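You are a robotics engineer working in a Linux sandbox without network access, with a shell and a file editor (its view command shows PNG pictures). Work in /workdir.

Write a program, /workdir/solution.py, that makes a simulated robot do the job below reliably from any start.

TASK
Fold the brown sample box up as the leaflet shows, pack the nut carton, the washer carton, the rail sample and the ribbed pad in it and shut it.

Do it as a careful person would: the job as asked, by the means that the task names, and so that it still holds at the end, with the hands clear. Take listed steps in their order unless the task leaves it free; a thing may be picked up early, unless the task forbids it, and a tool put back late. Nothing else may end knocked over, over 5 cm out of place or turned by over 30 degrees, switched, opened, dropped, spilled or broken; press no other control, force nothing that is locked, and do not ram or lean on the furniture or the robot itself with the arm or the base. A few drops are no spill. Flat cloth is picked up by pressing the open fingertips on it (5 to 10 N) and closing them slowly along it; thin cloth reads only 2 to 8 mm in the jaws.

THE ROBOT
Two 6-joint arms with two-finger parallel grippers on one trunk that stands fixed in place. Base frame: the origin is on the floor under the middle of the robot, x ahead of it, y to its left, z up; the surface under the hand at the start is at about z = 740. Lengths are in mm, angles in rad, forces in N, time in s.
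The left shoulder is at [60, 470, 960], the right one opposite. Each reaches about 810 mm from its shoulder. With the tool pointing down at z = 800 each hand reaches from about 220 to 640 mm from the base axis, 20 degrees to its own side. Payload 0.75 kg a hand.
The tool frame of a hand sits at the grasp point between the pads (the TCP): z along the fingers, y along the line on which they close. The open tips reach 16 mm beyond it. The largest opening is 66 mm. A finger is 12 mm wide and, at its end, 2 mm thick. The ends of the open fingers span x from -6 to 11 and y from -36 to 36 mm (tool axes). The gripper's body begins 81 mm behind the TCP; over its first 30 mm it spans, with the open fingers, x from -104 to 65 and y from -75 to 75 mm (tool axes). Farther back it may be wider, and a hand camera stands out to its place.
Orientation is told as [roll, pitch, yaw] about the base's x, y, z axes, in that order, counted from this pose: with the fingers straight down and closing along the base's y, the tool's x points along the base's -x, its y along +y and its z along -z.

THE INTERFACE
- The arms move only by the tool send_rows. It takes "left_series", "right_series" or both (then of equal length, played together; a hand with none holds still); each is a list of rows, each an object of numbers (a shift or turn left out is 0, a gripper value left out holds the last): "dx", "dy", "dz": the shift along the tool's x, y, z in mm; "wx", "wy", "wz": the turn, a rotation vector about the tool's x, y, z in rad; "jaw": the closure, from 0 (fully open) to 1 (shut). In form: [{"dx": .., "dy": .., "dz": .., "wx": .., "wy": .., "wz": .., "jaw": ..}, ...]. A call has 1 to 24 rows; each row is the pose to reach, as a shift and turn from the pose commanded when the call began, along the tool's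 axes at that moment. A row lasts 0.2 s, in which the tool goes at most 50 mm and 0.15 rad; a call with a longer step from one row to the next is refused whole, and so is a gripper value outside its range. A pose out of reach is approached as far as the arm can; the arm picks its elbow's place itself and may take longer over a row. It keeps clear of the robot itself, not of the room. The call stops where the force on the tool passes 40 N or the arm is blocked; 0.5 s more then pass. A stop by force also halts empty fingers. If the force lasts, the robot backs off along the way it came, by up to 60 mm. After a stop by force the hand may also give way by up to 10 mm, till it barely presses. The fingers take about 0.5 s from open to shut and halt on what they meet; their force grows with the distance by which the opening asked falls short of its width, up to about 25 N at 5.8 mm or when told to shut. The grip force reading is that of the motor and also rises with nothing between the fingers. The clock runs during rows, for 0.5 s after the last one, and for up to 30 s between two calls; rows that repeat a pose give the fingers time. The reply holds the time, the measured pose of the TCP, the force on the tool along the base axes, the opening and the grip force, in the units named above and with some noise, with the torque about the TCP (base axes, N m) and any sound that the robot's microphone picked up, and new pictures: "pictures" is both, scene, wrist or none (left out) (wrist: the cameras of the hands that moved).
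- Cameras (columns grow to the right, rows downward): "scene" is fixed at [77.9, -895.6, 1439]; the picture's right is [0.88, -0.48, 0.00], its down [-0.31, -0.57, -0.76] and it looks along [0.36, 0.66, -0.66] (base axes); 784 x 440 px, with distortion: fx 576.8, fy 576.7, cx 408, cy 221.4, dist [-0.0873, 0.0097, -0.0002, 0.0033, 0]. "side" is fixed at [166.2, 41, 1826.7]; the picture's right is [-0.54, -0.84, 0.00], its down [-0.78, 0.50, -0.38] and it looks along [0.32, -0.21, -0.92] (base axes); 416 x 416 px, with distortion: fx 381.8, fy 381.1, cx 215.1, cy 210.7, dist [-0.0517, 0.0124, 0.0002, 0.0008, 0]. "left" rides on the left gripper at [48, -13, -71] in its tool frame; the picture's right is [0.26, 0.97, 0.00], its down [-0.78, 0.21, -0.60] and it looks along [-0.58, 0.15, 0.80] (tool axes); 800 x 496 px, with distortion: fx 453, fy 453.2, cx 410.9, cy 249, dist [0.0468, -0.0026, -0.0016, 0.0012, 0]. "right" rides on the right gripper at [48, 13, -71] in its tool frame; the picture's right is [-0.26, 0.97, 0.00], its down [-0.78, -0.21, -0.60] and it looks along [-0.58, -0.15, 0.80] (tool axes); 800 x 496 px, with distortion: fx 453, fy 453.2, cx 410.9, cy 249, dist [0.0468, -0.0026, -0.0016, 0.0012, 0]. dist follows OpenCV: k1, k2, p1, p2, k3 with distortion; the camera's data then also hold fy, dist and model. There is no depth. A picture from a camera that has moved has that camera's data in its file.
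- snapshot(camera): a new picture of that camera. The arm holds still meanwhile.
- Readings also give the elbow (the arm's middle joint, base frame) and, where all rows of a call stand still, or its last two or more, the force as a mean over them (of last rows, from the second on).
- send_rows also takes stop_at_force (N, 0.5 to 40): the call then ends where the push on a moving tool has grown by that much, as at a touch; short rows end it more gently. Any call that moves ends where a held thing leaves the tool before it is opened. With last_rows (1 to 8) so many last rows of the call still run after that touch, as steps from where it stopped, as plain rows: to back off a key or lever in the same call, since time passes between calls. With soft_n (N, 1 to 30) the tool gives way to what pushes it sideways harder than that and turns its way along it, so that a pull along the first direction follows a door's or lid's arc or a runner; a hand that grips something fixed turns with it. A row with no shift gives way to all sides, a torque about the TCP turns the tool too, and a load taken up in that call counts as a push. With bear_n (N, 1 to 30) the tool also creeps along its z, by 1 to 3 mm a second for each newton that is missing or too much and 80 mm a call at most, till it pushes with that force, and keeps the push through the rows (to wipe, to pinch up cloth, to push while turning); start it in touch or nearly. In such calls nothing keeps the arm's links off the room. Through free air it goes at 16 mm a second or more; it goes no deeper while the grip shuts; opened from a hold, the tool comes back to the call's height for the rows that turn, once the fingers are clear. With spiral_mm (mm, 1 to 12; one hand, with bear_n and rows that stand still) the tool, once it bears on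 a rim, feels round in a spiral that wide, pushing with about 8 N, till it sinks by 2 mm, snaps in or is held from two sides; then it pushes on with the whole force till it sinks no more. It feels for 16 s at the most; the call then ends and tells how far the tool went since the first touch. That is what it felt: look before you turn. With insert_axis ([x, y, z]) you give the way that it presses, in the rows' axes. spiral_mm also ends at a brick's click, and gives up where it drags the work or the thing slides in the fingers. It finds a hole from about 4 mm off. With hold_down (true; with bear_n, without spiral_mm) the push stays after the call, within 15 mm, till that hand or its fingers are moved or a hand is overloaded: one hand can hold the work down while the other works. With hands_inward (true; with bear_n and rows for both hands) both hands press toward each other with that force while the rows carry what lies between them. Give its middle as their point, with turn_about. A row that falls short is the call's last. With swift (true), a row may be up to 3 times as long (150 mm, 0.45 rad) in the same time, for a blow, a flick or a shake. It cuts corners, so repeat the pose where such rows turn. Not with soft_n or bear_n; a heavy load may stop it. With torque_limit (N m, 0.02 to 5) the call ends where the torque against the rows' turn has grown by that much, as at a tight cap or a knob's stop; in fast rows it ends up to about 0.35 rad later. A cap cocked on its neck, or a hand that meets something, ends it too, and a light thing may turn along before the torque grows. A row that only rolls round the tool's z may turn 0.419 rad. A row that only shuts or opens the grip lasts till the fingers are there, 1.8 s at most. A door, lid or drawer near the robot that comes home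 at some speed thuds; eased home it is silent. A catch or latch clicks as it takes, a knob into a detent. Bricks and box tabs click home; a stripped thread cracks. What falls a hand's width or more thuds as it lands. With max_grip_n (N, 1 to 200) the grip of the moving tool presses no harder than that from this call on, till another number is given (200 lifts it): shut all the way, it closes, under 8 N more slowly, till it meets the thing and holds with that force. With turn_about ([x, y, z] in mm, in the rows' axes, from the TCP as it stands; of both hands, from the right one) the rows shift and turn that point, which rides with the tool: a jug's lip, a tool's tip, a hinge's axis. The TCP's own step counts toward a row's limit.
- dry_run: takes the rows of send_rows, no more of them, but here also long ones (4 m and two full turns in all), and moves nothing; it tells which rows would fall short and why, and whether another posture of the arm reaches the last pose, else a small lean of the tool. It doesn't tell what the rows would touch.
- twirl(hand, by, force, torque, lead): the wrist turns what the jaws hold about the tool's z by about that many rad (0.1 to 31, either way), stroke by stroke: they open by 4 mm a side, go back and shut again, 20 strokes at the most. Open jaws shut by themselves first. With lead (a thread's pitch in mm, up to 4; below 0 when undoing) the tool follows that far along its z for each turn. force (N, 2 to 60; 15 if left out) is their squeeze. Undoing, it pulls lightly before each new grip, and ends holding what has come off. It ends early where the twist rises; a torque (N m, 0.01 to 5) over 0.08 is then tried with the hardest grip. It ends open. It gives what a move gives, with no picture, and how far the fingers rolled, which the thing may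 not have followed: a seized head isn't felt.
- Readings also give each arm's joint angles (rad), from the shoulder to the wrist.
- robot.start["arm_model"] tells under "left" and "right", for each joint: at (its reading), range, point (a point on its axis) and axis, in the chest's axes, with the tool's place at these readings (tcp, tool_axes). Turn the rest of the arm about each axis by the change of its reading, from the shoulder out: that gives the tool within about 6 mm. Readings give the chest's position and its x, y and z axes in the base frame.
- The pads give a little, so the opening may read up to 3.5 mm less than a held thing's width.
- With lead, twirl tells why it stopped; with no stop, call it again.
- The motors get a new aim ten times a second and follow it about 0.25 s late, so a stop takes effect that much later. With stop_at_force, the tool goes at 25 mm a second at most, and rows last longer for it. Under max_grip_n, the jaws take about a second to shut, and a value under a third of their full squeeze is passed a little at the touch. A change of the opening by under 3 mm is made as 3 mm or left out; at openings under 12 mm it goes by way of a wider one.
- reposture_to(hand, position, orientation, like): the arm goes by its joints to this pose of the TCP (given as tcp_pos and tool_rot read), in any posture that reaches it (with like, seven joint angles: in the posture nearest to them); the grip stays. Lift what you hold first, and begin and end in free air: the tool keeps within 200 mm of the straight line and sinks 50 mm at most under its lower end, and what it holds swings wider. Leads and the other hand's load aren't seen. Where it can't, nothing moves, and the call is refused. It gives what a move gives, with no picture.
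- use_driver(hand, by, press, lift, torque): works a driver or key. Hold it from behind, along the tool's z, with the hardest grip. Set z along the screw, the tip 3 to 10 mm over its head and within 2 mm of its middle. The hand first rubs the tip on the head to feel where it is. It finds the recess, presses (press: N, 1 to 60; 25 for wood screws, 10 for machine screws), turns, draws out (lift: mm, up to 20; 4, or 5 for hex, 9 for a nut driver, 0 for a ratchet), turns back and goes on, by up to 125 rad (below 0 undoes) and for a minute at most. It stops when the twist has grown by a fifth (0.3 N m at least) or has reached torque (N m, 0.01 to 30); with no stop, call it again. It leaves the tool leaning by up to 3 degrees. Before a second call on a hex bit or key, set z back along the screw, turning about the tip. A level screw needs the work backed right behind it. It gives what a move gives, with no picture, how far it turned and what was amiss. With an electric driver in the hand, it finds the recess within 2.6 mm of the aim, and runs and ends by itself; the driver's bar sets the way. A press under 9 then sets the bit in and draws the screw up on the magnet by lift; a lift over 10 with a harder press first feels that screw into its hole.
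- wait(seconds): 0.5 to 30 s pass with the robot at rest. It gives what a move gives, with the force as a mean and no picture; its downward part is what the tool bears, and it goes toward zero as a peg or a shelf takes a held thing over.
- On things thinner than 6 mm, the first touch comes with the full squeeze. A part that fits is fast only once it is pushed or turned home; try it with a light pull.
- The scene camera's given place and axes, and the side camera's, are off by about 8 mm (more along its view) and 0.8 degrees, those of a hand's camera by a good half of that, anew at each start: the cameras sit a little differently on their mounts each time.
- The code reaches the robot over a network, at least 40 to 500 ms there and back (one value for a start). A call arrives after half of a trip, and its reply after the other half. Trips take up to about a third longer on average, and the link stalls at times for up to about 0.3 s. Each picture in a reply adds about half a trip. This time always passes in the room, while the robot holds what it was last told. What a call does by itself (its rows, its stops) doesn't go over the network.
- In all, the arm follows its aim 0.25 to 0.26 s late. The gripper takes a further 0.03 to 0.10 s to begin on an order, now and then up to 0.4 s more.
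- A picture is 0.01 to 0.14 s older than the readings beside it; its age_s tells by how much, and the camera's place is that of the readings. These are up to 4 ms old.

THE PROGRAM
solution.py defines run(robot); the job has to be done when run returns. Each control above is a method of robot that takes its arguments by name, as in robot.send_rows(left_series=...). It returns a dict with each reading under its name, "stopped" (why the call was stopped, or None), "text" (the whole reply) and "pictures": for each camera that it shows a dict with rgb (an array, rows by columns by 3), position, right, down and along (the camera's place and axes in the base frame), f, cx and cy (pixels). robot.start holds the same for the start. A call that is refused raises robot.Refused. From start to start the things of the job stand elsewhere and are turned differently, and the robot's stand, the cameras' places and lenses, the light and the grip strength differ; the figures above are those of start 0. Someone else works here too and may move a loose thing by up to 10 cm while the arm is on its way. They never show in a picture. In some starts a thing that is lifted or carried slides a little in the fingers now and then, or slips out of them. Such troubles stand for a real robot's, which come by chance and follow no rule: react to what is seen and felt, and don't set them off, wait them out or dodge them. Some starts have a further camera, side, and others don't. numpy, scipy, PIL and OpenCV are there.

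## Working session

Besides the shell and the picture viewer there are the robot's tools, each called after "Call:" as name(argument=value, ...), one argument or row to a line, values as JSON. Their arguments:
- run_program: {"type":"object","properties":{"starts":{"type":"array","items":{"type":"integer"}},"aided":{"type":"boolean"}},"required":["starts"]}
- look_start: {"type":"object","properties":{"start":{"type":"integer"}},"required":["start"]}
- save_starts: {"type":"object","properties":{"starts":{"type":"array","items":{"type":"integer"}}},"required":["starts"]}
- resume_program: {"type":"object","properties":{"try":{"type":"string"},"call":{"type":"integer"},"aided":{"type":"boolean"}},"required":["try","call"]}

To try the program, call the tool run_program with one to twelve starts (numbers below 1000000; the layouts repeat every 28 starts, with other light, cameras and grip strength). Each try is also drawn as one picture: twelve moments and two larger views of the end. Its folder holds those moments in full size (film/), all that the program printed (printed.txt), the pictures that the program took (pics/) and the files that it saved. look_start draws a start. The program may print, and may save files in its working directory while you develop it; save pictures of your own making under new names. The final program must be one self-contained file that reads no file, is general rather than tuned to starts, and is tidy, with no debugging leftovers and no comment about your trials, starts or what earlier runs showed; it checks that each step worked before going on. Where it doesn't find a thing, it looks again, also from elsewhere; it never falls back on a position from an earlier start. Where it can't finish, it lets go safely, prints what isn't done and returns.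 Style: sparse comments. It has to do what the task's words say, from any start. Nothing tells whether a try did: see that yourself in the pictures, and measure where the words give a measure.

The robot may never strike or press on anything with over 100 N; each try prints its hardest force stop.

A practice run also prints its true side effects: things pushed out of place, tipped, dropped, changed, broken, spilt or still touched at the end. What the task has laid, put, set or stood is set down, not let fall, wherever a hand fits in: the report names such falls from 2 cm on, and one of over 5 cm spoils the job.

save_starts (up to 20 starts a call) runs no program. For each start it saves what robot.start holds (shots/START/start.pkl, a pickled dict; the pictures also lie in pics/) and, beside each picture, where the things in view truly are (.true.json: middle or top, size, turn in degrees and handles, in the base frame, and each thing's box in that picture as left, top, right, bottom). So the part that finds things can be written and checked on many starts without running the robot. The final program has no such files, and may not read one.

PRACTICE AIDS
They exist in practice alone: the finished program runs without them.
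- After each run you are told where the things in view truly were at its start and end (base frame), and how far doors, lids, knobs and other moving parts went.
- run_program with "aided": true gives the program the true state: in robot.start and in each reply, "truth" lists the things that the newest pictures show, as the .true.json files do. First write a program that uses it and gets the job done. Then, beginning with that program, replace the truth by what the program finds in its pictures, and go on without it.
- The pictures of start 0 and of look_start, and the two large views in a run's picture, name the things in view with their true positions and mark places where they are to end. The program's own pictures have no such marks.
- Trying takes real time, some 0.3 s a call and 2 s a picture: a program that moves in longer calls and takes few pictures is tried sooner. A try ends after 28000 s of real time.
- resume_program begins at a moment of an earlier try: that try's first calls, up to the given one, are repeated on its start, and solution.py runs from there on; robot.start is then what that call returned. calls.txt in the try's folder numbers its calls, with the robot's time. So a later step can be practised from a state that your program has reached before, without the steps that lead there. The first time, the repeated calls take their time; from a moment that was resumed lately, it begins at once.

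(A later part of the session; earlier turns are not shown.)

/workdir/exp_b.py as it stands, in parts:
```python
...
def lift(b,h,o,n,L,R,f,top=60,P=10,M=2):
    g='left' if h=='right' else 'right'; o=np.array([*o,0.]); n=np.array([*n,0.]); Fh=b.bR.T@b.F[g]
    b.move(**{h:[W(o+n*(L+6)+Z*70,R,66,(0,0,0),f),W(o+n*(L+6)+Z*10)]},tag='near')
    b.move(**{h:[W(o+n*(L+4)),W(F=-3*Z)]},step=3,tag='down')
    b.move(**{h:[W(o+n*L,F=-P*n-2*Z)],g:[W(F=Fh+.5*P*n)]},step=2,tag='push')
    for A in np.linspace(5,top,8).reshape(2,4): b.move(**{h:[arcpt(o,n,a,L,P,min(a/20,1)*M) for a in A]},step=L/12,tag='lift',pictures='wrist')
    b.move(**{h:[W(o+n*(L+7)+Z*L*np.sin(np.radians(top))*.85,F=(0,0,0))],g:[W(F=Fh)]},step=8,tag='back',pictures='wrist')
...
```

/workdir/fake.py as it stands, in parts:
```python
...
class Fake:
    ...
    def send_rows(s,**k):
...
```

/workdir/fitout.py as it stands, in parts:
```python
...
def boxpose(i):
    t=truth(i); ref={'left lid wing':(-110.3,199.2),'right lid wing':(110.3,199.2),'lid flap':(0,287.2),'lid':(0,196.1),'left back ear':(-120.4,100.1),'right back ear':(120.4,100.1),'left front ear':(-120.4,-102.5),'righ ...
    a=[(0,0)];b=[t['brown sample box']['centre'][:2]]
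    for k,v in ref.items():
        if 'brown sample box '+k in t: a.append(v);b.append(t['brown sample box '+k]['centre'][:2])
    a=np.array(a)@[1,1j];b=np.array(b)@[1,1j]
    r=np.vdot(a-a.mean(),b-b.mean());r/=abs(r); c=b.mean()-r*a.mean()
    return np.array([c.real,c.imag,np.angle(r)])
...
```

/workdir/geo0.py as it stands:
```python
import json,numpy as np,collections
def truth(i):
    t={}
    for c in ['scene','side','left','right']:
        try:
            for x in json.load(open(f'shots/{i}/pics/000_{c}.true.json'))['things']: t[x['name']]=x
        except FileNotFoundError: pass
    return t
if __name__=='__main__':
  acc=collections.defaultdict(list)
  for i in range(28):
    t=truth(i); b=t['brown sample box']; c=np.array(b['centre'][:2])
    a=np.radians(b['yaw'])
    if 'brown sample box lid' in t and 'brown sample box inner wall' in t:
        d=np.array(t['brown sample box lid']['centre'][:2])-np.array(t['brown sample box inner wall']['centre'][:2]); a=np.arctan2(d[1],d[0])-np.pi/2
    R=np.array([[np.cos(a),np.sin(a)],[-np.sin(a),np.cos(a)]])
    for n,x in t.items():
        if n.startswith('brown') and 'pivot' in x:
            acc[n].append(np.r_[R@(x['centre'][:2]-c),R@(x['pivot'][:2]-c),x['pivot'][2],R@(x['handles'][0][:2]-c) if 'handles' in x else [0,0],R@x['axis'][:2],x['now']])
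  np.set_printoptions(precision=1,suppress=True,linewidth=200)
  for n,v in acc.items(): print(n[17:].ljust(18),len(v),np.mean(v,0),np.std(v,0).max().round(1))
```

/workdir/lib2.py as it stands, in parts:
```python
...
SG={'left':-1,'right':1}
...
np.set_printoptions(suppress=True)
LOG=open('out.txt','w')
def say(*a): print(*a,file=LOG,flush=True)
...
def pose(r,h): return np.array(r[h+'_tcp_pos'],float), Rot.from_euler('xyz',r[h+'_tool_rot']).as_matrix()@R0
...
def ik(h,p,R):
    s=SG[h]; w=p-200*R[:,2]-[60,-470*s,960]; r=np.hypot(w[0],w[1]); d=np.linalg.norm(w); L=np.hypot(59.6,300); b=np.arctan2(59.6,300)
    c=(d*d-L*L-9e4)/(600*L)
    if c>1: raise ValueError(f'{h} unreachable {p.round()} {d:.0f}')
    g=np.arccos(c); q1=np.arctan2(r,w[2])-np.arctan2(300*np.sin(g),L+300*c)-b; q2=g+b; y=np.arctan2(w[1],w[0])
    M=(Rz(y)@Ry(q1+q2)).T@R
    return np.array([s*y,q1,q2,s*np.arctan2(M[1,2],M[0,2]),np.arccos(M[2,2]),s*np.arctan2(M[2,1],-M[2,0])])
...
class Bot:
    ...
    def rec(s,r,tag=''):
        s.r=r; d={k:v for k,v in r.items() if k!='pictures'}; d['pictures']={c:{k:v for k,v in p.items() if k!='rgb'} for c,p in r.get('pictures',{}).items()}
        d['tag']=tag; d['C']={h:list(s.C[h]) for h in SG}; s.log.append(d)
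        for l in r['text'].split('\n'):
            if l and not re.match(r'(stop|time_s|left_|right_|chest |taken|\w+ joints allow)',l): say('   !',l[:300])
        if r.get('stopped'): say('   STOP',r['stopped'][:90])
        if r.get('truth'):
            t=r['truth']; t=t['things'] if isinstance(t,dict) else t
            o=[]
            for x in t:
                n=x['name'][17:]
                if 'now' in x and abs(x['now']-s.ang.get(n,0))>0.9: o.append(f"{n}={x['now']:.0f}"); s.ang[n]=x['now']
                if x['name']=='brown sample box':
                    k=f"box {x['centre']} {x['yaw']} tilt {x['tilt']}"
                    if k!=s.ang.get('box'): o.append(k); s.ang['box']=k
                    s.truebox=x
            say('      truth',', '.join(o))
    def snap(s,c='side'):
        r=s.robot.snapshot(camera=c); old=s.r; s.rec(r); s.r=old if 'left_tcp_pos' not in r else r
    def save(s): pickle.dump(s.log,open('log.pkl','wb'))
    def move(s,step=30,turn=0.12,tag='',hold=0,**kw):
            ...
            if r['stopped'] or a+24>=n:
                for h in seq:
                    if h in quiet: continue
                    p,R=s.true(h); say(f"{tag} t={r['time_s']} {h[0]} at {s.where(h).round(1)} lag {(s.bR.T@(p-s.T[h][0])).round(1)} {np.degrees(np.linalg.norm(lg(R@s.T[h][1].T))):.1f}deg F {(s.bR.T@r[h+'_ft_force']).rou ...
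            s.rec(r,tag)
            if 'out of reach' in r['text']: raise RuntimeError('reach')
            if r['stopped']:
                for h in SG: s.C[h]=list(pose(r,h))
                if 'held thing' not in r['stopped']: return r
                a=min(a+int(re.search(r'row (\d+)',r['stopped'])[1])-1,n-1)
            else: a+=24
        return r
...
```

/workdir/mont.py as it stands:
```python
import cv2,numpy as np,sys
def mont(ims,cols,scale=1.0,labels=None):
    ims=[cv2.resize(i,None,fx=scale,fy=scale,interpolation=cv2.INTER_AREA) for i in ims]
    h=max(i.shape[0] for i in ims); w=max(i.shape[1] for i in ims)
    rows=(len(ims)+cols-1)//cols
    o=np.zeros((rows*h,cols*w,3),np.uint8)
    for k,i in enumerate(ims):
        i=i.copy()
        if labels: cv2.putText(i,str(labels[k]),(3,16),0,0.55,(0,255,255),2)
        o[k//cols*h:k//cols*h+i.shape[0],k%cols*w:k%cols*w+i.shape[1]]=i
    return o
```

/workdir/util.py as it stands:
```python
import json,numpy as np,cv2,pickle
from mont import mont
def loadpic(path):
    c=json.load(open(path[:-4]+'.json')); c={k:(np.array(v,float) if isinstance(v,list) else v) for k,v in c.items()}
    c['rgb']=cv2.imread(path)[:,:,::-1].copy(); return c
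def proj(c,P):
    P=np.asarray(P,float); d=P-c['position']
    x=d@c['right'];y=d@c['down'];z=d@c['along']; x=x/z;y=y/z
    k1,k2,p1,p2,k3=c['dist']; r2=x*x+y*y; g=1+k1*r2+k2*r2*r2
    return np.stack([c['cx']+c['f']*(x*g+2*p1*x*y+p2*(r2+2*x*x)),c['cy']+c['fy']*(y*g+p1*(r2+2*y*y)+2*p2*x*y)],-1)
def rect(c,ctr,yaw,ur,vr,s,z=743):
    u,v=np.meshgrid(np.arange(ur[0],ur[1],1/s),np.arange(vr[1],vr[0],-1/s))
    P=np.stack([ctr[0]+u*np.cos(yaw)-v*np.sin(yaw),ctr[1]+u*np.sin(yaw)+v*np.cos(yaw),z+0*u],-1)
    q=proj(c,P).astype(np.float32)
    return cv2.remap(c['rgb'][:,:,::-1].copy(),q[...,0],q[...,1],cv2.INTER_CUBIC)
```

View /workdir/v/m.png

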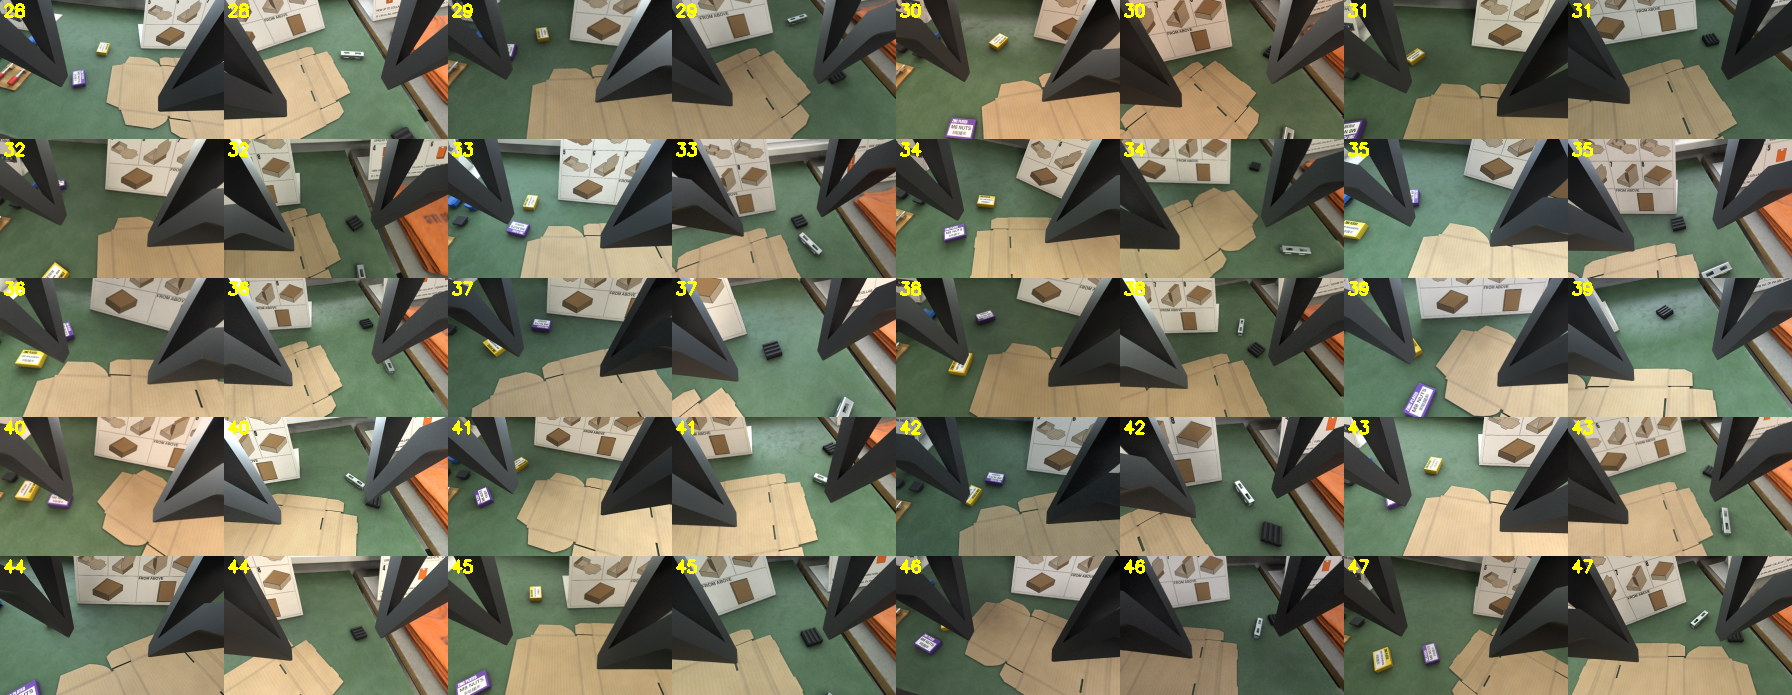

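```bash
cd /workdir && ls runs/042_start24 runs/042_start24/pics | head -30; head -c 600 runs/042_start24/pics/$(ls runs/042_start24/pics | grep json | head -1); echo; head -5 runs/042_start24/calls.txt; cat > /tmp/reach.py <<'E'
import pickle,numpy as np,sys
sys.path.insert(0,'/workdir')
src=open('/workdir/lib2.py').read().replace("LOG=open('out.txt','w')","LOG=None"); exec(src)
L=pickle.load(open('/workdir/runs/042_start24/log.pkl','rb'))
best={}
for l in L:
    for h in SG:
        p,R=l['C'][h]; d=np.linalg.norm(p-200*R[:,2]-[60,-470*SG[h],960]); k=(h,l['tag'])
        if d>570: best[k]=max(best.get(k,0),d)
print({f'{k[0][0]}:{k[1]}':int(v) for k,v in best.items()}, len(L), L[-1]['time_s'])
print(L[3]['text'])
print([ (t['name'],{k:v for k,v in t.items() if k!='name'}) for t in (L[-1]['truth']['things'] if isinstance(L[-1]['truth'],dict) else L[-1]['truth']) if not t['name'].startswith('brown sample box ')])
E
python3 /tmp/reach.py; grep -h -E "^(near|hold over|go|cross|ear near|swap)" runs/041_start24/out.txt | head -24
```

```text
runs/042_start24:
calls.txt
film
film.png
log.pkl
out.txt
pics
printed.txt
solution.py

runs/042_start24/pics:
185_left.json
185_left.png
185_right.json
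185_right.png
185_scene.json
185_scene.png
187_right.json
187_right.png
187_scene.json
187_scene.png
188_left.json
188_left.png
188_right.json
188_right.png
188_scene.json
188_scene.png
189_left.json
189_left.png
189_right.json
{"position": [454.1, 231.6, 939.2], "right": [-0.9785, -0.032, 0.2038], "down": [-0.0918, 0.9521, -0.2917], "along": [-0.1848, -0.3041, -0.9346], "f": 453.0, "cx": 410.9, "cy": 249.0, "fy": 453.2, "dist": [0.0468, -0.0026, -0.0016, 0.0012, 0], "model": "radial", "age_s": 0.11}
1 3.9 s send_rows
2 7.0 s send_rows
3 9.9 s send_rows
4 12.7 s send_rows
5 14.4 s send_rows
go t=3.9 l at [-41.7 199.6 159.2] lag [-1.7 -0.4 -0.8] 0.4deg F [ 1. -0.  3.] w 66.0
go t=3.9 r at [  59.  -219.2  158.6] lag [-1.   0.8 -1.4] 0.3deg F [1. 1. 5.] w 66.0
hold over t=7.0 l at [-0.9 19.5  8.7] lag [-0.9 -0.5 -1.3] 0.4deg F [-9.  8.  4.] w 49.0
near t=12.7 r at [147.   -4.2   5.2] lag [-3.8  0.7 -4.5] 0.7deg F [-5. -5.  4.] w 66.0
cross t=69.6 r at [  0.2 -89.2  77. ] lag [0.2 0.8 2. ] 0.2deg F [ 8.  8. -4.] w 66.0
near t=71.8 r at [-152.1   -6.1    9.5] lag [-1.2 -0.9 -0.6] 0.3deg F [ 0. -0.  4.] w 66.0
ear near t=127.7 r at [-132.8 -108.1   13.7] lag [-0.6 -0.4  0.8] 0.2deg F [0. 0. 3.] w 66.0
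ear near t=157.9 r at [ 126.3 -110.4    7.7] lag [-5.9 -2.8 -4.7] 1.2deg F [-7. -4.  4.] w 66.0
near t=190.0 l at [ 0.2 35.9 10.6] lag [ 0.2  0.9 -1.5] 0.3deg F [12. -9. -7.] w 49.0
near t=190.0 r at [  -1.6 -181.6   10.8] lag [-1.7  0.4  1. ] 0.5deg F [2. 1. 3.] w 66.0
ear near t=261.7 l at [130.3 110.4  10.4] lag [-1.9  2.7 -2.4] 0.4deg F [-14.   6.   4.] w 66.0
ear near t=284.3 l at [-131.7  108.5   14.7] lag [0.5 0.7 2. ] 0.6deg F [1. 1. 3.] w 66.0
swap t=311.1 l at [ 98.8 250.8  99.1] lag [-1.2  0.8 -0.8] 0.6deg F [-12.   3.   1.] w 66.0
swap t=311.1 r at [  0.4   0.  132.3] lag [0.4 0.  2.3] 0.6deg F [ 5.  7. -4.] w 48.8
swap2 t=313.1 r at [ -0.6 152.8  87.3] lag [-0.6 -1.2 -2.7] 0.3deg F [ -8. -14.   1.] w 39.8
hold over t=314.4 r at [ -1.2 152.8   7.6] lag [-1.2 -1.2 -2.5] 0.6deg F [ -9. -12.   5.] w 39.8
near t=319.1 l at [135.9 194.8   9.2] lag [-1.7 -0.3 -0.6] 0.6deg F [-3.  1.  4.] w 66.0
near t=352.4 l at [-137.5  194.7   10.4] lag [ 0.1 -0.2  0.8] 0.6deg F [2. 0. 4.] w 66.0
near t=388.3 l at [ -1.2 311.9  10. ] lag [-1.2 -0.9  0.4] 0.7deg F [1. 0. 3.] w 66.0
near t=414.3 l at [-138.4  195.7   10.4] lag [-1.   0.6  0.5] 0.4deg F [-0.  1.  3.] w 65.6
swap3 t=459.4 r at [ -0.2 -10.6 130.5] lag [-0.2 -0.6  0.5] 0.4deg F [ 9. 12. -2.] w 39.8
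hold over t=461.1 r at [ -0.2 -14.9  10.4] lag [-0.2  0.1  0.4] 0.4deg F [1. 2. 3.] w 49.6Traceback (most recent call last):
  File "/tmp/reach.py", line 10, in <module>
    print({f'{k[0][0]}:{k[1]}':int(v) for k,v in best.items()}, len(L), L[-1]['time_s'])
                                                                        ~~~~~^^^^^^^^^^
KeyError: 'time_s'
```

```bash
cd /workdir && sed -i "s/, len(L), L\[-1\]\['time_s'\])/, len(L))/" /tmp/reach.py && python3 /tmp/reach.py; cat > /tmp/lagq.py <<'E'
import pickle,numpy as np
src=open('/workdir/lib2.py').read().replace("LOG=open('out.txt','w')","LOG=None"); exec(src)
np.set_printoptions(precision=4,linewidth=200)
L=pickle.load(open('/workdir/runs/042_start24/log.pkl','rb'))
for l in L:
    if l['tag'] in ('go','near','ear near','cross','swap','swap2','swap3','hold over','re near','to lid') and 'left_tcp_pos' in l:
        for h in SG:
            p,R=l['C'][h]; d=np.linalg.norm(p-200*R[:,2]-[60,-470*SG[h],960])
            if h=='right': print(l['tag'],int(d),ik(h,*pose(l,h))-ik(h,p,R),ik(h,p,R)[1:3].round(2))
E
python3 /tmp/lagq.py | head -24
```

```text
{'r:back': 570, 'l:ear near': 572, 'r:swap2': 573, 'r:hold over': 571, 'r:push': 570, 'r:lift': 570} 172
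time_s: 12.7
left_tcp_pos: [407.5, -16.2, 757.1]
left_tool_rot: [-0.03, 0.537, 1.417]
left_ft_force: [-3.5, 1.9, 20.3]
left_torque: [-0.28, 0.35, 0.35]
left_gripper_width: 48.8
left_grip_force: 0.0
left_joint angles: [0.822, 0.92, 0.0, 1.237, 0.63, 0.709, 1.817]
left_elbow: [246.8, 268.9, 1094.0]
right_tcp_pos: [518.6, -71.9, 771.1]
right_tool_rot: [0.162, -0.41, 1.365]
right_ft_force: [-5.7, -4.3, 4.4]
right_torque: [-0.16, 0.17, 0.17]
right_gripper_width: 66.0
right_grip_force: 0.1
right_joint angles: [0.586, 1.044, 0.0, 0.895, 0.463, 1.072, -1.012]
right_elbow: [301.2, -310.1, 1060.0]
left joints allow a turn about the tool's z of: [4.712, -1.222]
right joints allow a turn about the tool's z of: [4.014, -1.92]
chest position: [-0.2, -0.2, 959.9]
chest axes: [[1.0, 0.0, 0.0002], [0.0, 1.0, 0.0001], [-0.0002, -0.0001, 1.0]]
[('nut carton', {'centre': [432.0, 356.0, 749.0], 'size': [62.0, 42.0, 19.0], 'yaw': 172.0, 'tilt': 0, 'foot_top_z': [740.0, 759.0]}), ('washer carton', {'centre': [293.0, 285.0, 749.0], 'size': [62.0, 42.0, 19.0], 'yaw': -59.0, 'tilt': 0, 'foot_top_z': [740.0, 759.0]}), ('rail sample', {'centre': [441.0, -330.0, 750.0], 'size': [80.0, 20.0, 20.0], 'yaw': -111.0, 'tilt': 0, 'foot_top_z': [740.0, 760.0]}), ('ribbed pad', {'centre': [659.0, -319.0, 749.0], 'size': [45.0, 45.0, 18.0], 'yaw': 154.0, 'tilt': 0, 'foot_top_z': [740.0, 758.0]})]
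go 448 [ 0.0019 -0.0064 -0.0071  0.0033  0.0053  0.0022] [0.3  1.67]
hold over 448 [ 0.0017 -0.0054 -0.0054  0.0033  0.0026  0.0018] [0.3  1.67]
near 567 [ 0.0029  0.0001 -0.0113 -0.0009  0.0117  0.0057] [1.04 0.91]
cross 426 [-0.0022  0.0212 -0.0122 -0.0002  0.0124  0.0015] [0.44 1.78]
near 407 [-0.0006 -0.0095 -0.0053  0.0025  0.0071 -0.0048] [0.58 1.86]
ear near 304 [ 0.0029 -0.0127 -0.0032  0.0081  0.0049 -0.0083] [0.41 2.28]
re near 366 [ 0.001  -0.0106 -0.0065 -0.0134  0.0053  0.0061] [0.47 2.04]
ear near 463 [ 0.0023 -0.0062  0.0048 -0.0029  0.0113  0.0063] [0.73 1.6 ]
re near 498 [-0.0003 -0.0057 -0.0037 -0.0027  0.0102  0.0065] [0.78 1.41]
near 391 [-0.0014 -0.0131 -0.0033  0.0102  0.0063 -0.0118] [0.51 1.93]
ear near 485 [ 0.0019 -0.0301 -0.0084 -0.0011  0.0119  0.0003] [0.75 1.48]
ear near 485 [ 0.0014 -0.0275 -0.0127 -0.0012  0.0137 -0.    ] [0.75 1.48]
swap 499 [ 0.0006  0.0154  0.0098 -0.0091 -0.0016  0.0079] [0.52 1.4 ]
swap2 573 [ 0.     -0.0101  0.0131 -0.0072  0.0002 -0.0018] [0.97 0.86]
hold over 571 [ 0.0004 -0.0067  0.0041 -0.0115  0.01    0.0054] [1.1  0.87]
near 569 [ 0.0052 -0.0579 -0.0298  0.0261 -0.0207  0.0269] [1.16 0.89]
near 569 [ 0.0073 -0.0551 -0.039   0.0168 -0.0086  0.0356] [1.16 0.89]
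near 569 [ 0.0059 -0.0532 -0.0436  0.0161 -0.0024  0.0326] [1.16 0.89]
near 569 [ 0.0057 -0.0566 -0.0348  0.0222 -0.0111  0.0244] [1.16 0.89]
to lid 569 [ 0.0049 -0.0561 -0.0366  0.0206 -0.0076  0.0255] [1.16 0.89]
swap3 516 [ 0.0009  0.0198 -0.0011  0.0001 -0.0005 -0.0106] [0.57 1.3 ]
swap3 505 [-0.0009  0.0175  0.0013  0.0048 -0.0017 -0.0086] [0.54 1.36]
hold over 486 [ 0.0025 -0.0086 -0.0111 -0.0052  0.011  -0.0003] [0.76 1.47]
```

```bash
mkdir -p /workdir/src && cd /workdir/src && cat > a_geom.py <<'E'
"""Fold the sample box from its flat blank, pack the four samples and shut the lid.

Box frame: origin in the middle of the floor, u across the box, v toward the lid, z up
from the table. Lengths are in mm, forces in N; leans and hinge angles are in degrees.
"""
import re
from collections import namedtuple

import cv2
import numpy as np
from numpy.linalg import norm
from scipy.optimize import least_squares
from scipy.spatial.transform import Rotation

TABLE_Z = 740.0
U, V, Z = np.eye(3)
NO_FORCE = np.zeros(3)


class Trouble(Exception):
    """A step could not be carried out."""


# ---------------------------------------------------------------- geometry

def turn(vector):
    return Rotation.from_rotvec(vector).as_matrix()


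def turn_vector(matrix):
    return Rotation.from_matrix(matrix).as_rotvec()


def unit(vectors):
    return vectors / (norm(vectors, axis=-1, keepdims=True) + 1e-9)


def wrap(angle, period=2 * np.pi):
    return (angle + period / 2) % period - period / 2


def heading(degrees, first, second):
    return np.cos(np.radians(degrees)) * first + np.sin(np.radians(degrees)) * second


def tool(yaw, lean_u=0, lean_v=0):
    """Tool axes with the fingers down and the wrist leaning toward +u and +v."""
    yaw, lean_u, lean_v = np.radians([yaw, lean_u, lean_v])
    return turn(lean_u * V) @ turn(-lean_v * U) @ turn(yaw * Z) @ np.diag([-1.0, 1, -1])


class Frame:
    """A frame on the table; flip = -1 mirrors it, so that the hands can trade roles."""

    def __init__(self, x=0.0, y=0.0, yaw=0.0, flip=1):
        self.pose, self.flip = np.array([x, y, yaw]), flip
        self.origin = np.array([x, y, TABLE_Z])
        self.axes = turn(yaw * Z) * [1, flip, 1]

    def point(self, p):
        return self.origin + np.asarray(p, float) @ self.axes.T

    def local(self, p):
        return (p - self.origin) @ self.axes

    def tool(self, axes):
        return self.axes @ axes * [1, self.flip, 1]

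    def moved(self, change):
        return Frame(*(self.pose + change), self.flip)

    def gap(self, other):
        change = other.pose - self.pose
        return np.array([*change[:2], wrap(change[2])])


TABLE = Frame()


E
cat > b_arm.py <<'E'
# ---------------------------------------------------------------- arms

UPPER_ARM = np.array([59.6, 0, 300])
FOREARM = 300.0
WRIST_TO_TCP = 200.0
TIP = np.array([2.6, 0, 16.0])
REACH = 586.0
OPEN = 66.0
JOINT_LOW = np.array([-3.0, -1.8, 0.32, -3.0, -1.8, -3.03])
JOINT_HIGH = np.array([3.0, 1.2, 3.08, 3.0, 2.18, 3.03])
JOINT_STIFFNESS = np.array([60, 330, 380, 22, 70, 8.0])
JOINT_FRICTION = np.array([0.0015, 0.016, 0.006, 0.002, 0.003, 0.003])
JOINT_SAG = np.array([0, 0.007, -0.002, 0, 0.003, 0])
ROW_KEYS = ('dx', 'dy', 'dz', 'wx', 'wy', 'wz', 'jaw')

# A waypoint: place of the tip, tool axes, opening, force to apply, and the finger whose tip
# is meant (+1, -1, or 0 for the middle). What is left out stays as it was.
Way = namedtuple('Way', 'at axes width force finger', defaults=[None] * 5)


class Hand:
    """One arm: its kinematics, its calibration and what it was last told."""

    def __init__(self, name, start):
        self.name, self.side = name, 1 if name == 'right' else -1
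        self.shoulder = np.array([60, -470 * self.side, 960.0])
        self.offsets, self.mount_error = np.zeros(6), np.zeros(6)
        self.slack, self.trim = np.zeros(6), np.zeros(6)
        self.mate, self.green = None, None
        self.read(start)
        self.width, self.finger = min(self.opening, OPEN), 0
        self.rest()
        picture, (tcp, axes) = start['pictures'][name], self.reading
        self.mount = (np.asarray(picture['position']) - tcp) @ axes, axes.T @ camera_axes(picture)

    def read(self, reply):
        axes = Rotation.from_euler('xyz', reply[self.name + '_tool_rot']).as_matrix() @ tool(0)
        self.reading = np.array(reply[self.name + '_tcp_pos'], float), axes
        self.opening = reply[self.name + '_gripper_width']

    def rest(self):
        """Take the measured pose as the commanded one, as the robot does after a stop."""
        self.sent, self.aim, self.force = self.reading, self.tip(), NO_FORCE

    def links(self, q):
        """A point on each joint's axis, these axes, and the tool's axes."""
        s = self.side
        base = turn(s * q[0] * Z)
        elbow = self.shoulder + base @ turn(q[1] * V) @ UPPER_ARM
        forearm = base @ turn((q[1] + q[2]) * V)
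        wrist = elbow + FOREARM * forearm[:, 2]
        rolled = forearm @ turn(s * q[3] * Z)
        axes = rolled @ turn(q[4] * V) @ turn(s * q[5] * Z)
        pivots = [self.shoulder, self.shoulder, elbow, wrist, wrist, wrist]
        spins = [s * Z, base[:, 1], base[:, 1], s * forearm[:, 2], rolled[:, 1], s * axes[:, 2]]
        return np.array(pivots), np.array(spins), axes

    def forward(self, q):
        pivots, _, axes = self.links(q)
        return pivots[3] + WRIST_TO_TCP * axes[:, 2], axes

    def inverse(self, tcp, axes):
        arm = tcp - WRIST_TO_TCP * axes[:, 2] - self.shoulder
        upper, crook = norm(UPPER_ARM), np.arctan2(UPPER_ARM[0], UPPER_ARM[2])
        bend = np.arccos(np.clip((arm @ arm - upper ** 2 - FOREARM ** 2) / (2 * upper * FOREARM), -1, 1))
        pitch = (np.arctan2(norm(arm[:2]), arm[2]) - crook
                 - np.arctan2(FOREARM * np.sin(bend), upper + FOREARM * np.cos(bend)))
        swing, s = np.arctan2(arm[1], arm[0]), self.side
        m = (turn(swing * Z) @ turn((pitch + bend + crook) * V)).T @ axes
        return np.array([s * swing, pitch, bend + crook, s * np.arctan2(m[1, 2], m[0, 2]),
                         np.arccos(np.clip(m[2, 2], -1, 1)), s * np.arctan2(m[2, 1], -m[2, 0])])

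    def joints(self, tip, axes):
        return self.inverse(tip - axes @ TIP, axes)

    def arm(self, tip, axes):
        return tip - axes @ (TIP + WRIST_TO_TCP * Z) - self.shoulder

    def lean_in(self, tip, axes):
        """Lean the tool toward the shoulder as far as it takes to reach the point."""
        for _ in range(60):
            arm = self.arm(tip, axes)
            if norm(arm) <= REACH:
                return axes
            axes = turn(0.01 * unit(np.cross(axes[:, 2], arm))) @ axes
        raise Trouble(f'the {self.name} hand cannot reach {tip.round()}')

    def tip(self):
        tcp, axes = self.forward(self.inverse(*self.reading) + self.offsets)
        return tcp + axes @ TIP, axes

    def camera(self, q, offsets, mount_error):
        tcp, axes = self.forward(q + offsets)
        return tcp + axes @ (self.mount[0] + mount_error[:3]), axes @ turn(mount_error[3:]) @ self.mount[1]

    def plan(self, frame, ways, step, twist):
        """Rows through the waypoints, with friction, sag and the wanted force fed forward."""
        rows = []
        for way in ways:
            (p0, r0), w0, f0 = self.aim, self.width, self.force
            finger = self.finger if way.finger is None else way.finger * frame.flip
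            r1 = r0 if way.axes is None else frame.tool(way.axes)
            w1 = w0 if way.width is None else way.width
            f1 = f0 if way.force is None else frame.axes @ way.force
            p1 = p0
            if way.at is not None:
                p1 = frame.point(way.at) - r1[:, 1] * finger * w1 / 2 + tip_rise(r1, finger) * Z
            r1 = self.lean_in(p1, r1)
            q0, q1, swing = self.joints(p0, r0), self.joints(p1, r1), turn_vector(r0.T @ r1)
            far = norm(swing) > 0.8 or norm(p1 - p0) > 150
            count = int(np.ceil(max(norm(p1 - p0) / step, norm(swing) / twist, norm(f1 - f0) / 3,
                                    abs(w1 - w0) / 25, far * abs(q1 - q0).max() / twist, 1)))
            last = q0
            for t in np.arange(1, count + 1) / count:
                p, w = p0 + t * (p1 - p0), w0 + t * (w1 - w0)
                r = self.lean_in(p, self.forward(q0 + t * (q1 - q0))[1] if far else r0 @ turn(t * swing))
                q = self.joints(p, r)
                self.slack, last = np.clip(self.slack + (q - last) / 0.002, -1, 1), q
                pivots, spins, _ = self.links(q)
                torque = np.cross(spins, p + r[:, 1] * finger * w / 2 - pivots) @ (f0 + t * (f1 - f0)) / 1000
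                q = q - self.offsets + JOINT_FRICTION * self.slack - JOINT_SAG - self.trim + torque / JOINT_STIFFNESS
                if (q < JOINT_LOW).any() or (q > JOINT_HIGH).any():
                    raise Trouble(f'the {self.name} arm would pass a joint limit')
                rows.append((*self.forward(q), 1 - w / OPEN))
            self.aim, self.width, self.force, self.finger = (p1, r1), w1, f1, finger
        return rows


def tip_rise(axes, finger):
    """How far the lowest corner of a leaning fingertip lies under its middle."""
    across = max(axes[2, 2] - 2 * finger * axes[2, 1], 0) if finger else 2 * abs(axes[2, 1])
    return 4.3 * abs(axes[2, 0]) + across


def camera_axes(picture):
    return np.array([picture['right'], picture['down'], picture['along']], float).T


def between(a, b, t):
    return a[0] + t * (b[0] - a[0]), a[1] @ turn(t * turn_vector(a[1].T @ b[1])), b[2]


class Arms:
    """Plays waypoints on both arms and takes pictures with their cameras."""

    def __init__(self, robot):
        self.robot = robot
        self.left, self.right = self.hands = Hand('left', robot.start), Hand('right', robot.start)
        self.left.mate, self.right.mate = self.right, self.left
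        self.clicks = 0

    def move(self, frame, paths, step=30, twist=0.12, hold=0):
        paths = {hand: paths.get(hand, [Way()]) for hand in self.hands if hand in paths or hand.force.any()}
        saved = {hand: dict(vars(hand)) for hand in paths}
        try:
            rows = {hand: hand.plan(frame, ways, step, twist) for hand, ways in paths.items()}
        except Trouble:
            for hand, state in saved.items():
                vars(hand).update(state)
            raise
        count = max(map(len, rows.values())) + hold
        rows = [{hand: own[min(k, len(own) - 1)] for hand, own in rows.items()} for k in range(count)]
        while rows:
            rows = self.subdivide(rows)
            stop = self.send(rows[:24])
            if not stop:
                rows = rows[24:]
            elif 'held thing' in stop:
                for hand in self.hands:
                    hand.sent = hand.reading
                row = re.search(r'row (\d+)', stop)
                rows = rows[min(int(row[1]) if row else 24, len(rows), 24) - 1:]
            else:
                for hand in self.hands:
                    hand.rest()
                raise Trouble(stop)

    @staticmethod
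    def subdivide(rows):
        result, last = [], {hand: hand.sent for hand in rows[0]}
        for row in rows:
            parts = 1 + int(max(max(norm(row[h][0] - last[h][0]) / 48,
                                    norm(turn_vector(last[h][1].T @ row[h][1])) / 0.145) for h in row))
            result += [{h: between(last[h], row[h], (k + 1) / parts) for h in row} for k in range(parts)]
            last = row
        return result

    def send(self, rows):
        series = {}
        for hand in rows[0]:
            tcp, axes = hand.sent
            series[hand.name + '_series'] = [
                dict(zip(ROW_KEYS, map(float, [*(p - tcp) @ axes, *turn_vector(axes.T @ r), jaw])))
                for p, r, jaw in (row[hand] for row in rows)]
        reply = self.robot.send_rows(**series)
        for hand in rows[0]:
            hand.sent = rows[-1][hand][:2]
        self.hear(reply)
        return reply['stopped']

    def wait(self, seconds):
        self.hear(self.robot.wait(seconds=seconds))

    def hear(self, reply):
        self.clicks += reply['text'].count('click')
        for hand in self.hands:
            hand.read(reply)

    def view(self, hand):
        return View(hand, self.robot.snapshot(camera=hand.name)['pictures'][hand.name])


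E
cat > c_see.py <<'E'
# ---------------------------------------------------------------- seeing

# One finger, from the middle of the open jaws' inner face: (z, x from, x to, y from, y to).
FINGER_SECTIONS = ((16, -1.6, 6.8, 0, 0.3), (15, -2, 8.4, 0, 2.2), (-22, -15, 16, 3.5, 18), (-48, -23, 21, 5, 26))
FINGER = np.array([(x, y, s[0]) for s in FINGER_SECTIONS for x in s[1:3] for y in s[3:]], float)
MAP_CELL = 4.0
MAP_X, MAP_Y = np.meshgrid(np.arange(100, 900, MAP_CELL), np.arange(-700, 700, MAP_CELL), indexing='ij')


def sample(image, pixels):
    pixels = pixels.astype(np.float32)
    return cv2.remap(image.astype(np.float32), pixels[..., 0], pixels[..., 1], cv2.INTER_LINEAR)


def cells(points):
    """Map indices of points on the table."""
    index = np.rint((points[..., :2] - [MAP_X[0, 0], MAP_Y[0, 0]]) / MAP_CELL).astype(int)
    return index[..., 0].clip(0, MAP_X.shape[0] - 1), index[..., 1].clip(0, MAP_X.shape[1] - 1)


def fill_hull(mask, pixels):
    cv2.fillConvexPoly(mask, cv2.convexHull(np.rint(pixels * 8).astype(np.int32)), 1, shift=3)


class View:
    """A hand camera's picture, with its colours told relative to the table's green."""

    def __init__(self, hand, picture):
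        self.hand, self.opening, self.lens = hand, hand.opening, picture
        axes = Rotation.from_matrix(camera_axes(picture) @ hand.mount[1].T).as_matrix()
        self.q = hand.inverse(np.asarray(picture['position']) - axes @ hand.mount[0], axes)
        self.rgb = cv2.GaussianBlur(np.asarray(picture['rgb'], np.float32), (0, 0), 0.9)
        self.size = self.rgb.shape[:2]
        red, green, blue = np.log(self.rgb + 4).transpose(2, 0, 1)
        tone = np.stack([red - green, blue - green, green], -1)
        clear = ~self.fingers()
        greenish = tone[clear & (tone[..., 0] < -0.13) & (tone[..., 1] < -0.08) & (green > 3.6)]
        if len(greenish) > 8000 or hand.green is None:
            hand.green = np.median(greenish, 0) if len(greenish) else np.array([-0.23, -0.24, 4.7])
        self.red, self.blue, self.light = (tone - hand.green).transpose(2, 0, 1)
        self.clear = clear
        lit = clear & (self.light > -1.0)
        self.table = lit & (self.red < 0.14) & (abs(self.blue) < 0.17)
        self.card = lit & (abs(self.red - 0.42) < 0.22) & (abs(self.blue + 0.12) < 0.24)

    def fingers(self):
        place, axes = self.hand.mount[0] + self.hand.mount_error[:3], turn(self.hand.mount_error[3:]) @ self.hand.mount[1]
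        mask = np.zeros(self.size, np.uint8)
        for s in (1, -1):
            fill_hull(mask, self.project(((FINGER + self.opening / 2 * V) * [1, s, 1] - place) @ axes))
        return mask > 0

    def camera(self):
        return self.hand.camera(self.q, self.hand.offsets, self.hand.mount_error)

    def project(self, points):
        """Pixels of points given in the camera's axes."""
        k1, k2, p1, p2, _ = self.lens['dist']
        x, y = (np.clip(points[..., k] / np.maximum(points[..., 2], 1), -6, 6) for k in (0, 1))
        r2 = np.minimum(x * x + y * y, 1.5)
        gain = 1 + k1 * r2 + k2 * r2 * r2
        x, y = x * gain + 2 * p1 * x * y + p2 * (r2 + 2 * x * x), y * gain + p1 * (r2 + 2 * y * y) + 2 * p2 * x * y
        return np.stack([self.lens['cx'] + self.lens['f'] * x, self.lens['cy'] + self.lens['fy'] * y], -1)

    def top_down(self, image, height=0.0):
        place, axes = self.camera()
        points = (np.stack([MAP_X, MAP_Y, np.full_like(MAP_X, TABLE_Z + height)], -1) - place) @ axes
        return sample(image, self.project(points))


class Shape:
    """Convex prisms, sampled along their top and bottom edges."""

    def __init__(self, outlines, height):
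        rows = []
        for part, outline in enumerate(outlines):
            outline = np.array(outline, float)
            for a, b in zip(outline, np.roll(outline, -1, 0)):
                along = unit(b - a)
                out = np.array([along[1], -along[0]])
                out *= np.sign(out @ (a - outline.mean(0)))
                for t in np.linspace(0, 1, int(norm(b - a) / 4) + 1, endpoint=False):
                    rows += [[part, t > 0, *(a + t * (b - a)), z, *along, 0, *out, 0, 0, 0, up]
                             for z, up in ((0, -1), (height, 1))]
        rows = np.array(rows)
        self.part, self.inner = rows[:, 0].astype(int), rows[:, 1] > 0
        self.vectors = rows[:, 2:].reshape(-1, 4, 3)

    def placed(self, poses, chosen=slice(None)):
        """Points, edge directions and the two face normals, for poses (axes, origins) of the parts."""
        axes, origins = poses[0][self.part[chosen]], poses[1][self.part[chosen]]
        points, along, side, face = np.einsum('nij,nkj->kni', axes, self.vectors[chosen])
        return points + origins, along, side, face

    def silhouette(self, view, poses):
        points = self.placed(poses)[0]
        pixels, mask = view.project(points), np.zeros(view.size, np.uint8)
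        for part in np.unique(self.part[points[:, 2] > 10]):
            fill_hull(mask, pixels[(self.part == part) & (points[:, 2] > 10)])
        return mask


def in_camera(camera, frame, poses):
    place, axes = camera
    return axes.T @ frame.axes @ poses[0], (frame.point(poses[1]) - place) @ axes


def match_edges(view, shape, poses, inside, outside, span, usable):
    """For the samples on the shape's silhouette, the nearest step from inside to outside."""
    points, along, side, face = shape.placed(poses)
    pixels = view.project(points)
    normals = unit(view.project(points + along) - pixels)[:, ::-1] * [1, -1]
    normals *= np.sign(((view.project(points + side + face) - pixels) * normals).sum(1))[:, None]
    rim = ((points * side).sum(1) * (points * face).sum(1) < 0) & (points[:, 2] > 30) & shape.inner & usable
    rim &= (pixels > 0).all(1) & (pixels < view.size[::-1]).all(1)
    rim &= sample(shape.silhouette(view, poses), pixels[:, None] + normals[:, None] * [[3], [7]]).max(1) < 0.1
    chosen = np.flatnonzero(rim)
    if not len(chosen):
        return chosen, pixels[chosen], normals[chosen], 0
    offsets = np.arange(-span - 3, span + 3.1, 0.5)
    lines = pixels[chosen, None] + normals[chosen, None] * offsets[:, None]
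    rgb, within, without = (sample(image, lines) for image in (view.rgb, inside, outside))
    strength = norm(rgb[:, 8:-4] - rgb[:, 4:-8], axis=2) * (within[:, :-12] > 0.5) * (without[:, 12:] > 0.5)
    strength /= 1 + (offsets[6:-6] / span) ** 2
    best, found = strength.argmax(1), strength.max(1) > 5
    seen = ((within + without)[:, [0, -1]] > 0.5).all(1)
    return chosen[found], lines[found, best[found] + 6], normals[chosen[found]], int((seen | found).sum())


Fit = namedtuple('Fit', 'x covariance inliers share')


def fit_edges(view, shape, place, sigma, inside, outside, spans, usable=True):
    """Adjust the parameters of place(x), a priori zero +- sigma, till the shape's edges match the picture."""
    sigma = np.array(sigma, float)
    x = np.zeros(len(sigma))
    for span in spans:
        chosen, pixels, normals, seen = match_edges(view, shape, place(x), inside, outside, span, usable)
        scale = max(span / 4, 1.0)

        def misfit(y):
            return ((view.project(shape.placed(place(y), chosen)[0]) - pixels) * normals).sum(1)

        slopes = np.array([(misfit(x + d) - misfit(x - d)) / (2 * d.sum()) for d in np.diag(sigma / 100)])
        for _ in range(5):
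            errors = misfit(x)
            weighted = slopes * 0.2 / (scale ** 2 + errors ** 2)
            covariance = np.linalg.inv(weighted @ slopes.T + np.diag(sigma ** -2))
            x = x - covariance @ (weighted @ errors + x / sigma ** 2)
    inliers = int((abs(misfit(x)) < 2).sum())
    return Fit(x, covariance, inliers, inliers / max(seen, 1))


E
cat > d_box.py <<'E'
# ---------------------------------------------------------------- the box

def rectangle(u0, u1, v0, v1):
    return [(u0, v0), (u1, v0), (u1, v1), (u0, v1)]


def mirrored(outline, s):
    return [(s * u, v) for u, v in outline]


CARD = 3.0
HINGE_Z = 1.4
WALL = 48.0
LID = 143.1

# Each panel: the one it hangs on, a point of its hinge, the way it points when flat, its outline.
Panel = namedtuple('Panel', 'parent hinge out outline')
PANELS = {
    'floor': Panel(None, None, None, rectangle(-96.3, 96.3, -76.6, 76.6)),
    'front wall': Panel('floor', -76.6 * V, -V, rectangle(-93, 93, -124.6, -76.6)),
    'wall top': Panel('front wall', -124.6 * V, -V, rectangle(-93, 93, -131.5, -124.6)),
    'inner wall': Panel('wall top', -131.5 * V, -V, rectangle(-92.3, 92.3, -176.1, -131.5)),
    'back wall': Panel('floor', 76.6 * V, V, rectangle(-92, 92, 76.6, 124.5)),
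    'lid': Panel('back wall', 124.5 * V, V, rectangle(-92, 92, 124.5, 267.6)),
    'flap': Panel('lid', 267.6 * V, V, [(-86.9, 267.6), (86.9, 267.6), (75.2, 306.9), (-75.2, 306.9)]),
}
for _s in (1, -1):
    PANELS['tab', _s] = Panel('inner wall', -176.1 * V, -V, rectangle(37.3 * _s, 69.5 * _s, -179.1, -176.1))
    PANELS['side', _s] = Panel('floor', 96.3 * _s * U, _s * U, rectangle(96.3 * _s, 144.9 * _s, -73.3, 73.3))
    PANELS['front ear', _s] = Panel(('side', _s), -73.3 * V, -V, mirrored(
        [(99.5, -73.3), (143, -73.3), (143, -111.8), (133, -131.8), (99.5, -131.8)], _s))
    PANELS['back ear', _s] = Panel(('side', _s), 73.3 * V, V, mirrored(
        [(99.4, 73.3), (142.4, 73.3), (142.4, 108.7), (132.4, 128.6), (99.4, 128.6)], _s))
    PANELS['wing', _s] = Panel('lid', 92 * _s * U, _s * U, mirrored(
        [(92, 130.5), (104.6, 135), (117.4, 148.2), (131.6, 174.1), (131.6, 245.2), (92, 260.6)], _s))
BOX = Shape([panel.outline for panel in PANELS.values()], CARD)


def panel_poses(angles):
    poses = {}
    for name, panel in PANELS.items():
        axes, origin = poses.get(panel.parent, (np.eye(3), np.zeros(3)))
        if angles.get(name):
            hinge, fold = panel.hinge + HINGE_Z * Z, turn(np.radians(angles[name]) * np.cross(panel.out, Z))
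            axes, origin = axes @ fold, origin + axes @ (hinge - fold @ hinge)
        poses[name] = axes, origin
    return tuple(np.array(column) for column in zip(*poses.values()))


FLAT = panel_poses({})


def footprint(frame, outlines):
    mask = np.zeros(MAP_X.shape, np.uint8)
    for outline in outlines:
        points = frame.point(np.pad(outline, ((0, 0), (0, 1))))
        fill_hull(mask, (points[:, 1::-1] - [MAP_Y[0, 0], MAP_X[0, 0]]) / MAP_CELL)
    return mask


def blank_print(frame):
    return footprint(frame, [panel.outline for panel in PANELS.values()])


def find_blank(views):
    """Coarse pose of the flat blank, from anywhere on the table."""
    votes = [view.top_down(view.card.astype(float) - view.table) for view in views]
    evidence = sum(votes) / (sum(map(abs, votes)) + 0.5)
    middle, half, best = np.array(MAP_X.shape) // 2, 90, (0, None)
    for yaw in np.radians(np.arange(0, 360, 3)):
        inside = blank_print(Frame(MAP_X[tuple(middle)], MAP_Y[tuple(middle)], yaw))
        pattern = 2.0 * inside - cv2.dilate(inside, np.ones((17, 17)))
        pattern = pattern[middle[0] - half:middle[0] + half + 1, middle[1] - half:middle[1] + half + 1]
        score = cv2.filter2D(evidence, -1, pattern, borderType=cv2.BORDER_CONSTANT) / abs(pattern).sum()
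        cell = np.unravel_index(score.argmax(), score.shape)
        if score[cell] > best[0]:
            best = score[cell], (MAP_X[cell], MAP_Y[cell], yaw)
    if best[0] < 0.25:
        raise Trouble('the flat box is not to be seen')
    x, y, yaw = best[1]
    return Frame(x, y, wrap(yaw, np.pi), 1 if np.cos(yaw) > 0 else -1)


class Calibration:
    """Joint offsets and camera mounts of both arms, from pictures of the flat blank."""

    SIGMA = np.array([0.04] * 6 + [3.5] * 3 + [0.007] * 3)
    NOISE = np.diag(np.array([0.5] * 3 + [0.002] * 3) ** 2)

    def __init__(self, hands):
        self.hands, self.frames, self.sightings = hands, [], []

    def add(self, view, spans):
        """Find the camera relative to the blank, which lies at about the newest of self.frames."""
        frame, (place, axes) = self.frames[-1], view.camera()

        def camera(x):
            return place + x[:3], turn(x[3:]) @ axes

        fit = fit_edges(view, BOX, lambda x: in_camera(camera(x), frame, FLAT),
                        [20] * 3 + [0.06] * 3, view.card, view.table, spans)
        if fit.inliers < 50 or fit.share < 0.7:
            return False
        whiten = np.linalg.inv(np.linalg.cholesky(fit.covariance + self.NOISE))
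        self.sightings.append((view.hand, view.q, len(self.frames) - 1, frame, camera(fit.x), whiten))
        return True

    def solve(self):
        def split(x):
            errors = dict(zip(self.hands, x[:24].reshape(2, 12)))
            return errors, [frame.moved(d) for frame, d in zip(self.frames, x[24:].reshape(-1, 3))]

        def residuals(x):
            errors, frames = split(x)
            terms = [x / sigma]
            for hand, q, k, then, (seen_place, seen_axes), whiten in self.sightings:
                place, axes = hand.camera(q, errors[hand][:6], errors[hand][6:])
                swing = then.axes @ frames[k].axes.T @ axes @ seen_axes.T
                term = whiten @ np.r_[then.point(frames[k].local(place)) - seen_place, turn_vector(swing)]
                terms.append(term / (1 + term @ term / 40) ** 0.35)
            return np.concatenate(terms)

        sigma = np.r_[self.SIGMA, self.SIGMA, [100, 100, 0.5] * len(self.frames)]
        start = np.concatenate([np.r_[hand.offsets, hand.mount_error] for hand in self.hands])
        x = least_squares(residuals, np.pad(start, (0, len(sigma) - 24)), x_scale=sigma, max_nfev=15).x
        errors, self.frames = split(x)
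        for hand in self.hands:
            hand.offsets, hand.mount_error = errors[hand][:6], errors[hand][6:]
            hand.aim = hand.tip()
        return self.frames[-1]


E
cd .. && cat > core.py <<'E'
import glob,json,pickle,sys,time,os
exec(''.join(open(f).read() for f in sorted(glob.glob('/workdir/src/[a-y]_*.py'))))
from mont import mont
np.set_printoptions(precision=2,suppress=True,linewidth=200)
def loadpic(path):
    c=json.load(open(path[:-4]+'.json')); c['rgb']=cv2.imread(path)[:,:,::-1].copy(); return c
class Dummy:
    def __init__(s,st): s.start=pickle.load(open(f'/workdir/shots/{st}/start.pkl','rb'))
def classes(v):
    im=v.rgb[...,::-1].astype(np.uint8).copy(); o=im.copy()
    o[v.table]=(0,160,0); o[v.card]=(0,120,220); o[~v.clear]=o[~v.clear]//2+np.array([90,0,0],np.uint8)
    return o[::-1,::-1]
E
cat > t1.py <<'E'
from core import *
from fitout import boxpose
for st in (22,24):
    d=f'runs/004_start{st}'; log=pickle.load(open(d+'/log.pkl','rb')); A=Arms(Dummy(st)); views=[]
    for h in A.hands:
        fs=sorted(glob.glob(d+f'/pics/*_{h.name}.png')); L=[l for l in log if h.name in l['pictures']]
        for f,l in zip(fs,L):
            h.read(l); views.append(View(h,loadpic(f)))
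    t=time.time(); fr=find_blank(views[:3]+views[-3:]); print(len(views),fr.pose,boxpose(st),time.time()-t)
    cal=Calibration(A.hands); cal.frames.append(fr)
    for spans in ((50,35,20,10,5,4),(16,8,4,3)):
        cal.sightings=[]; t=time.time(); ok=[cal.add(v,spans) for v in views]; t1=time.time(); fr=cal.solve(); print(''.join('.x'[not o] for o in ok),fr.pose,round(t1-t,1),round(time.time()-t1,1))
        for h in A.hands: print(h.name,h.offsets.round(4).tolist(),h.mount_error[:3],np.degrees(h.mount_error[3:]))
cv2.imwrite('v/m.png',mont([classes(v) for v in views[::3][:12]],4,.5))
E
python3 t1.py
```

```text
38 [392.   -36.    -0.05] [390.62 -26.88  -0.01] 0.4772756099700928
....x.x.........x...x.......x.xx...x.. [385.06 -30.07  -0.02] 1.2 0.7
left [0.0005, -0.0089, 0.0097, 0.0263, -0.0016, 0.0236] [-1.6   1.82 -0.45] [-0.23 -0.12 -0.06]
right [-0.0267, -0.0017, 0.0008, 0.048, 0.056, -0.0246] [ 2.5  -3.84 -0.07] [-0.15 -0.29  0.  ]
....x.x.........x...x..............x.. [384.91 -29.59  -0.02] 0.7 0.5
left [0.0003, -0.0096, 0.011, 0.0263, -0.0017, 0.0233] [-1.57  1.92 -0.6 ] [-0.21 -0.12 -0.06]
right [-0.026, 0.0008, -0.0033, 0.0478, 0.0572, -0.0226] [ 2.56 -3.53 -0.06] [-0.16 -0.28  0.01]
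38 [408.  -64.   -0.1] [401.55 -44.65  -0.14] 0.4790928363800049
....x...............x..............x.. [401.27 -44.37  -0.13] 1.3 1.2
left [-0.0023, 0.0049, -0.0109, -0.0014, 0.023, 0.0049] [-0.25 -1.22  1.83] [-0.28  0.13  0.01]
right [0.0255, 0.0024, -0.0017, -0.0586, -0.0134, 0.0282] [ 2.01 -0.73 -5.84] [-0.01  0.35  0.06]
....x.x.............x..............x.. [400.68 -44.19  -0.13] 0.8 0.7
left [-0.0016, 0.0036, -0.0091, -0.0015, 0.0227, 0.0055] [-0.2  -1.34  1.83] [-0.3   0.15  0.01]
right [0.0262, 0.0007, 0.0004, -0.0583, -0.0141, 0.0282] [ 2.11 -0.74 -5.35] [-0.01  0.32  0.06]
```

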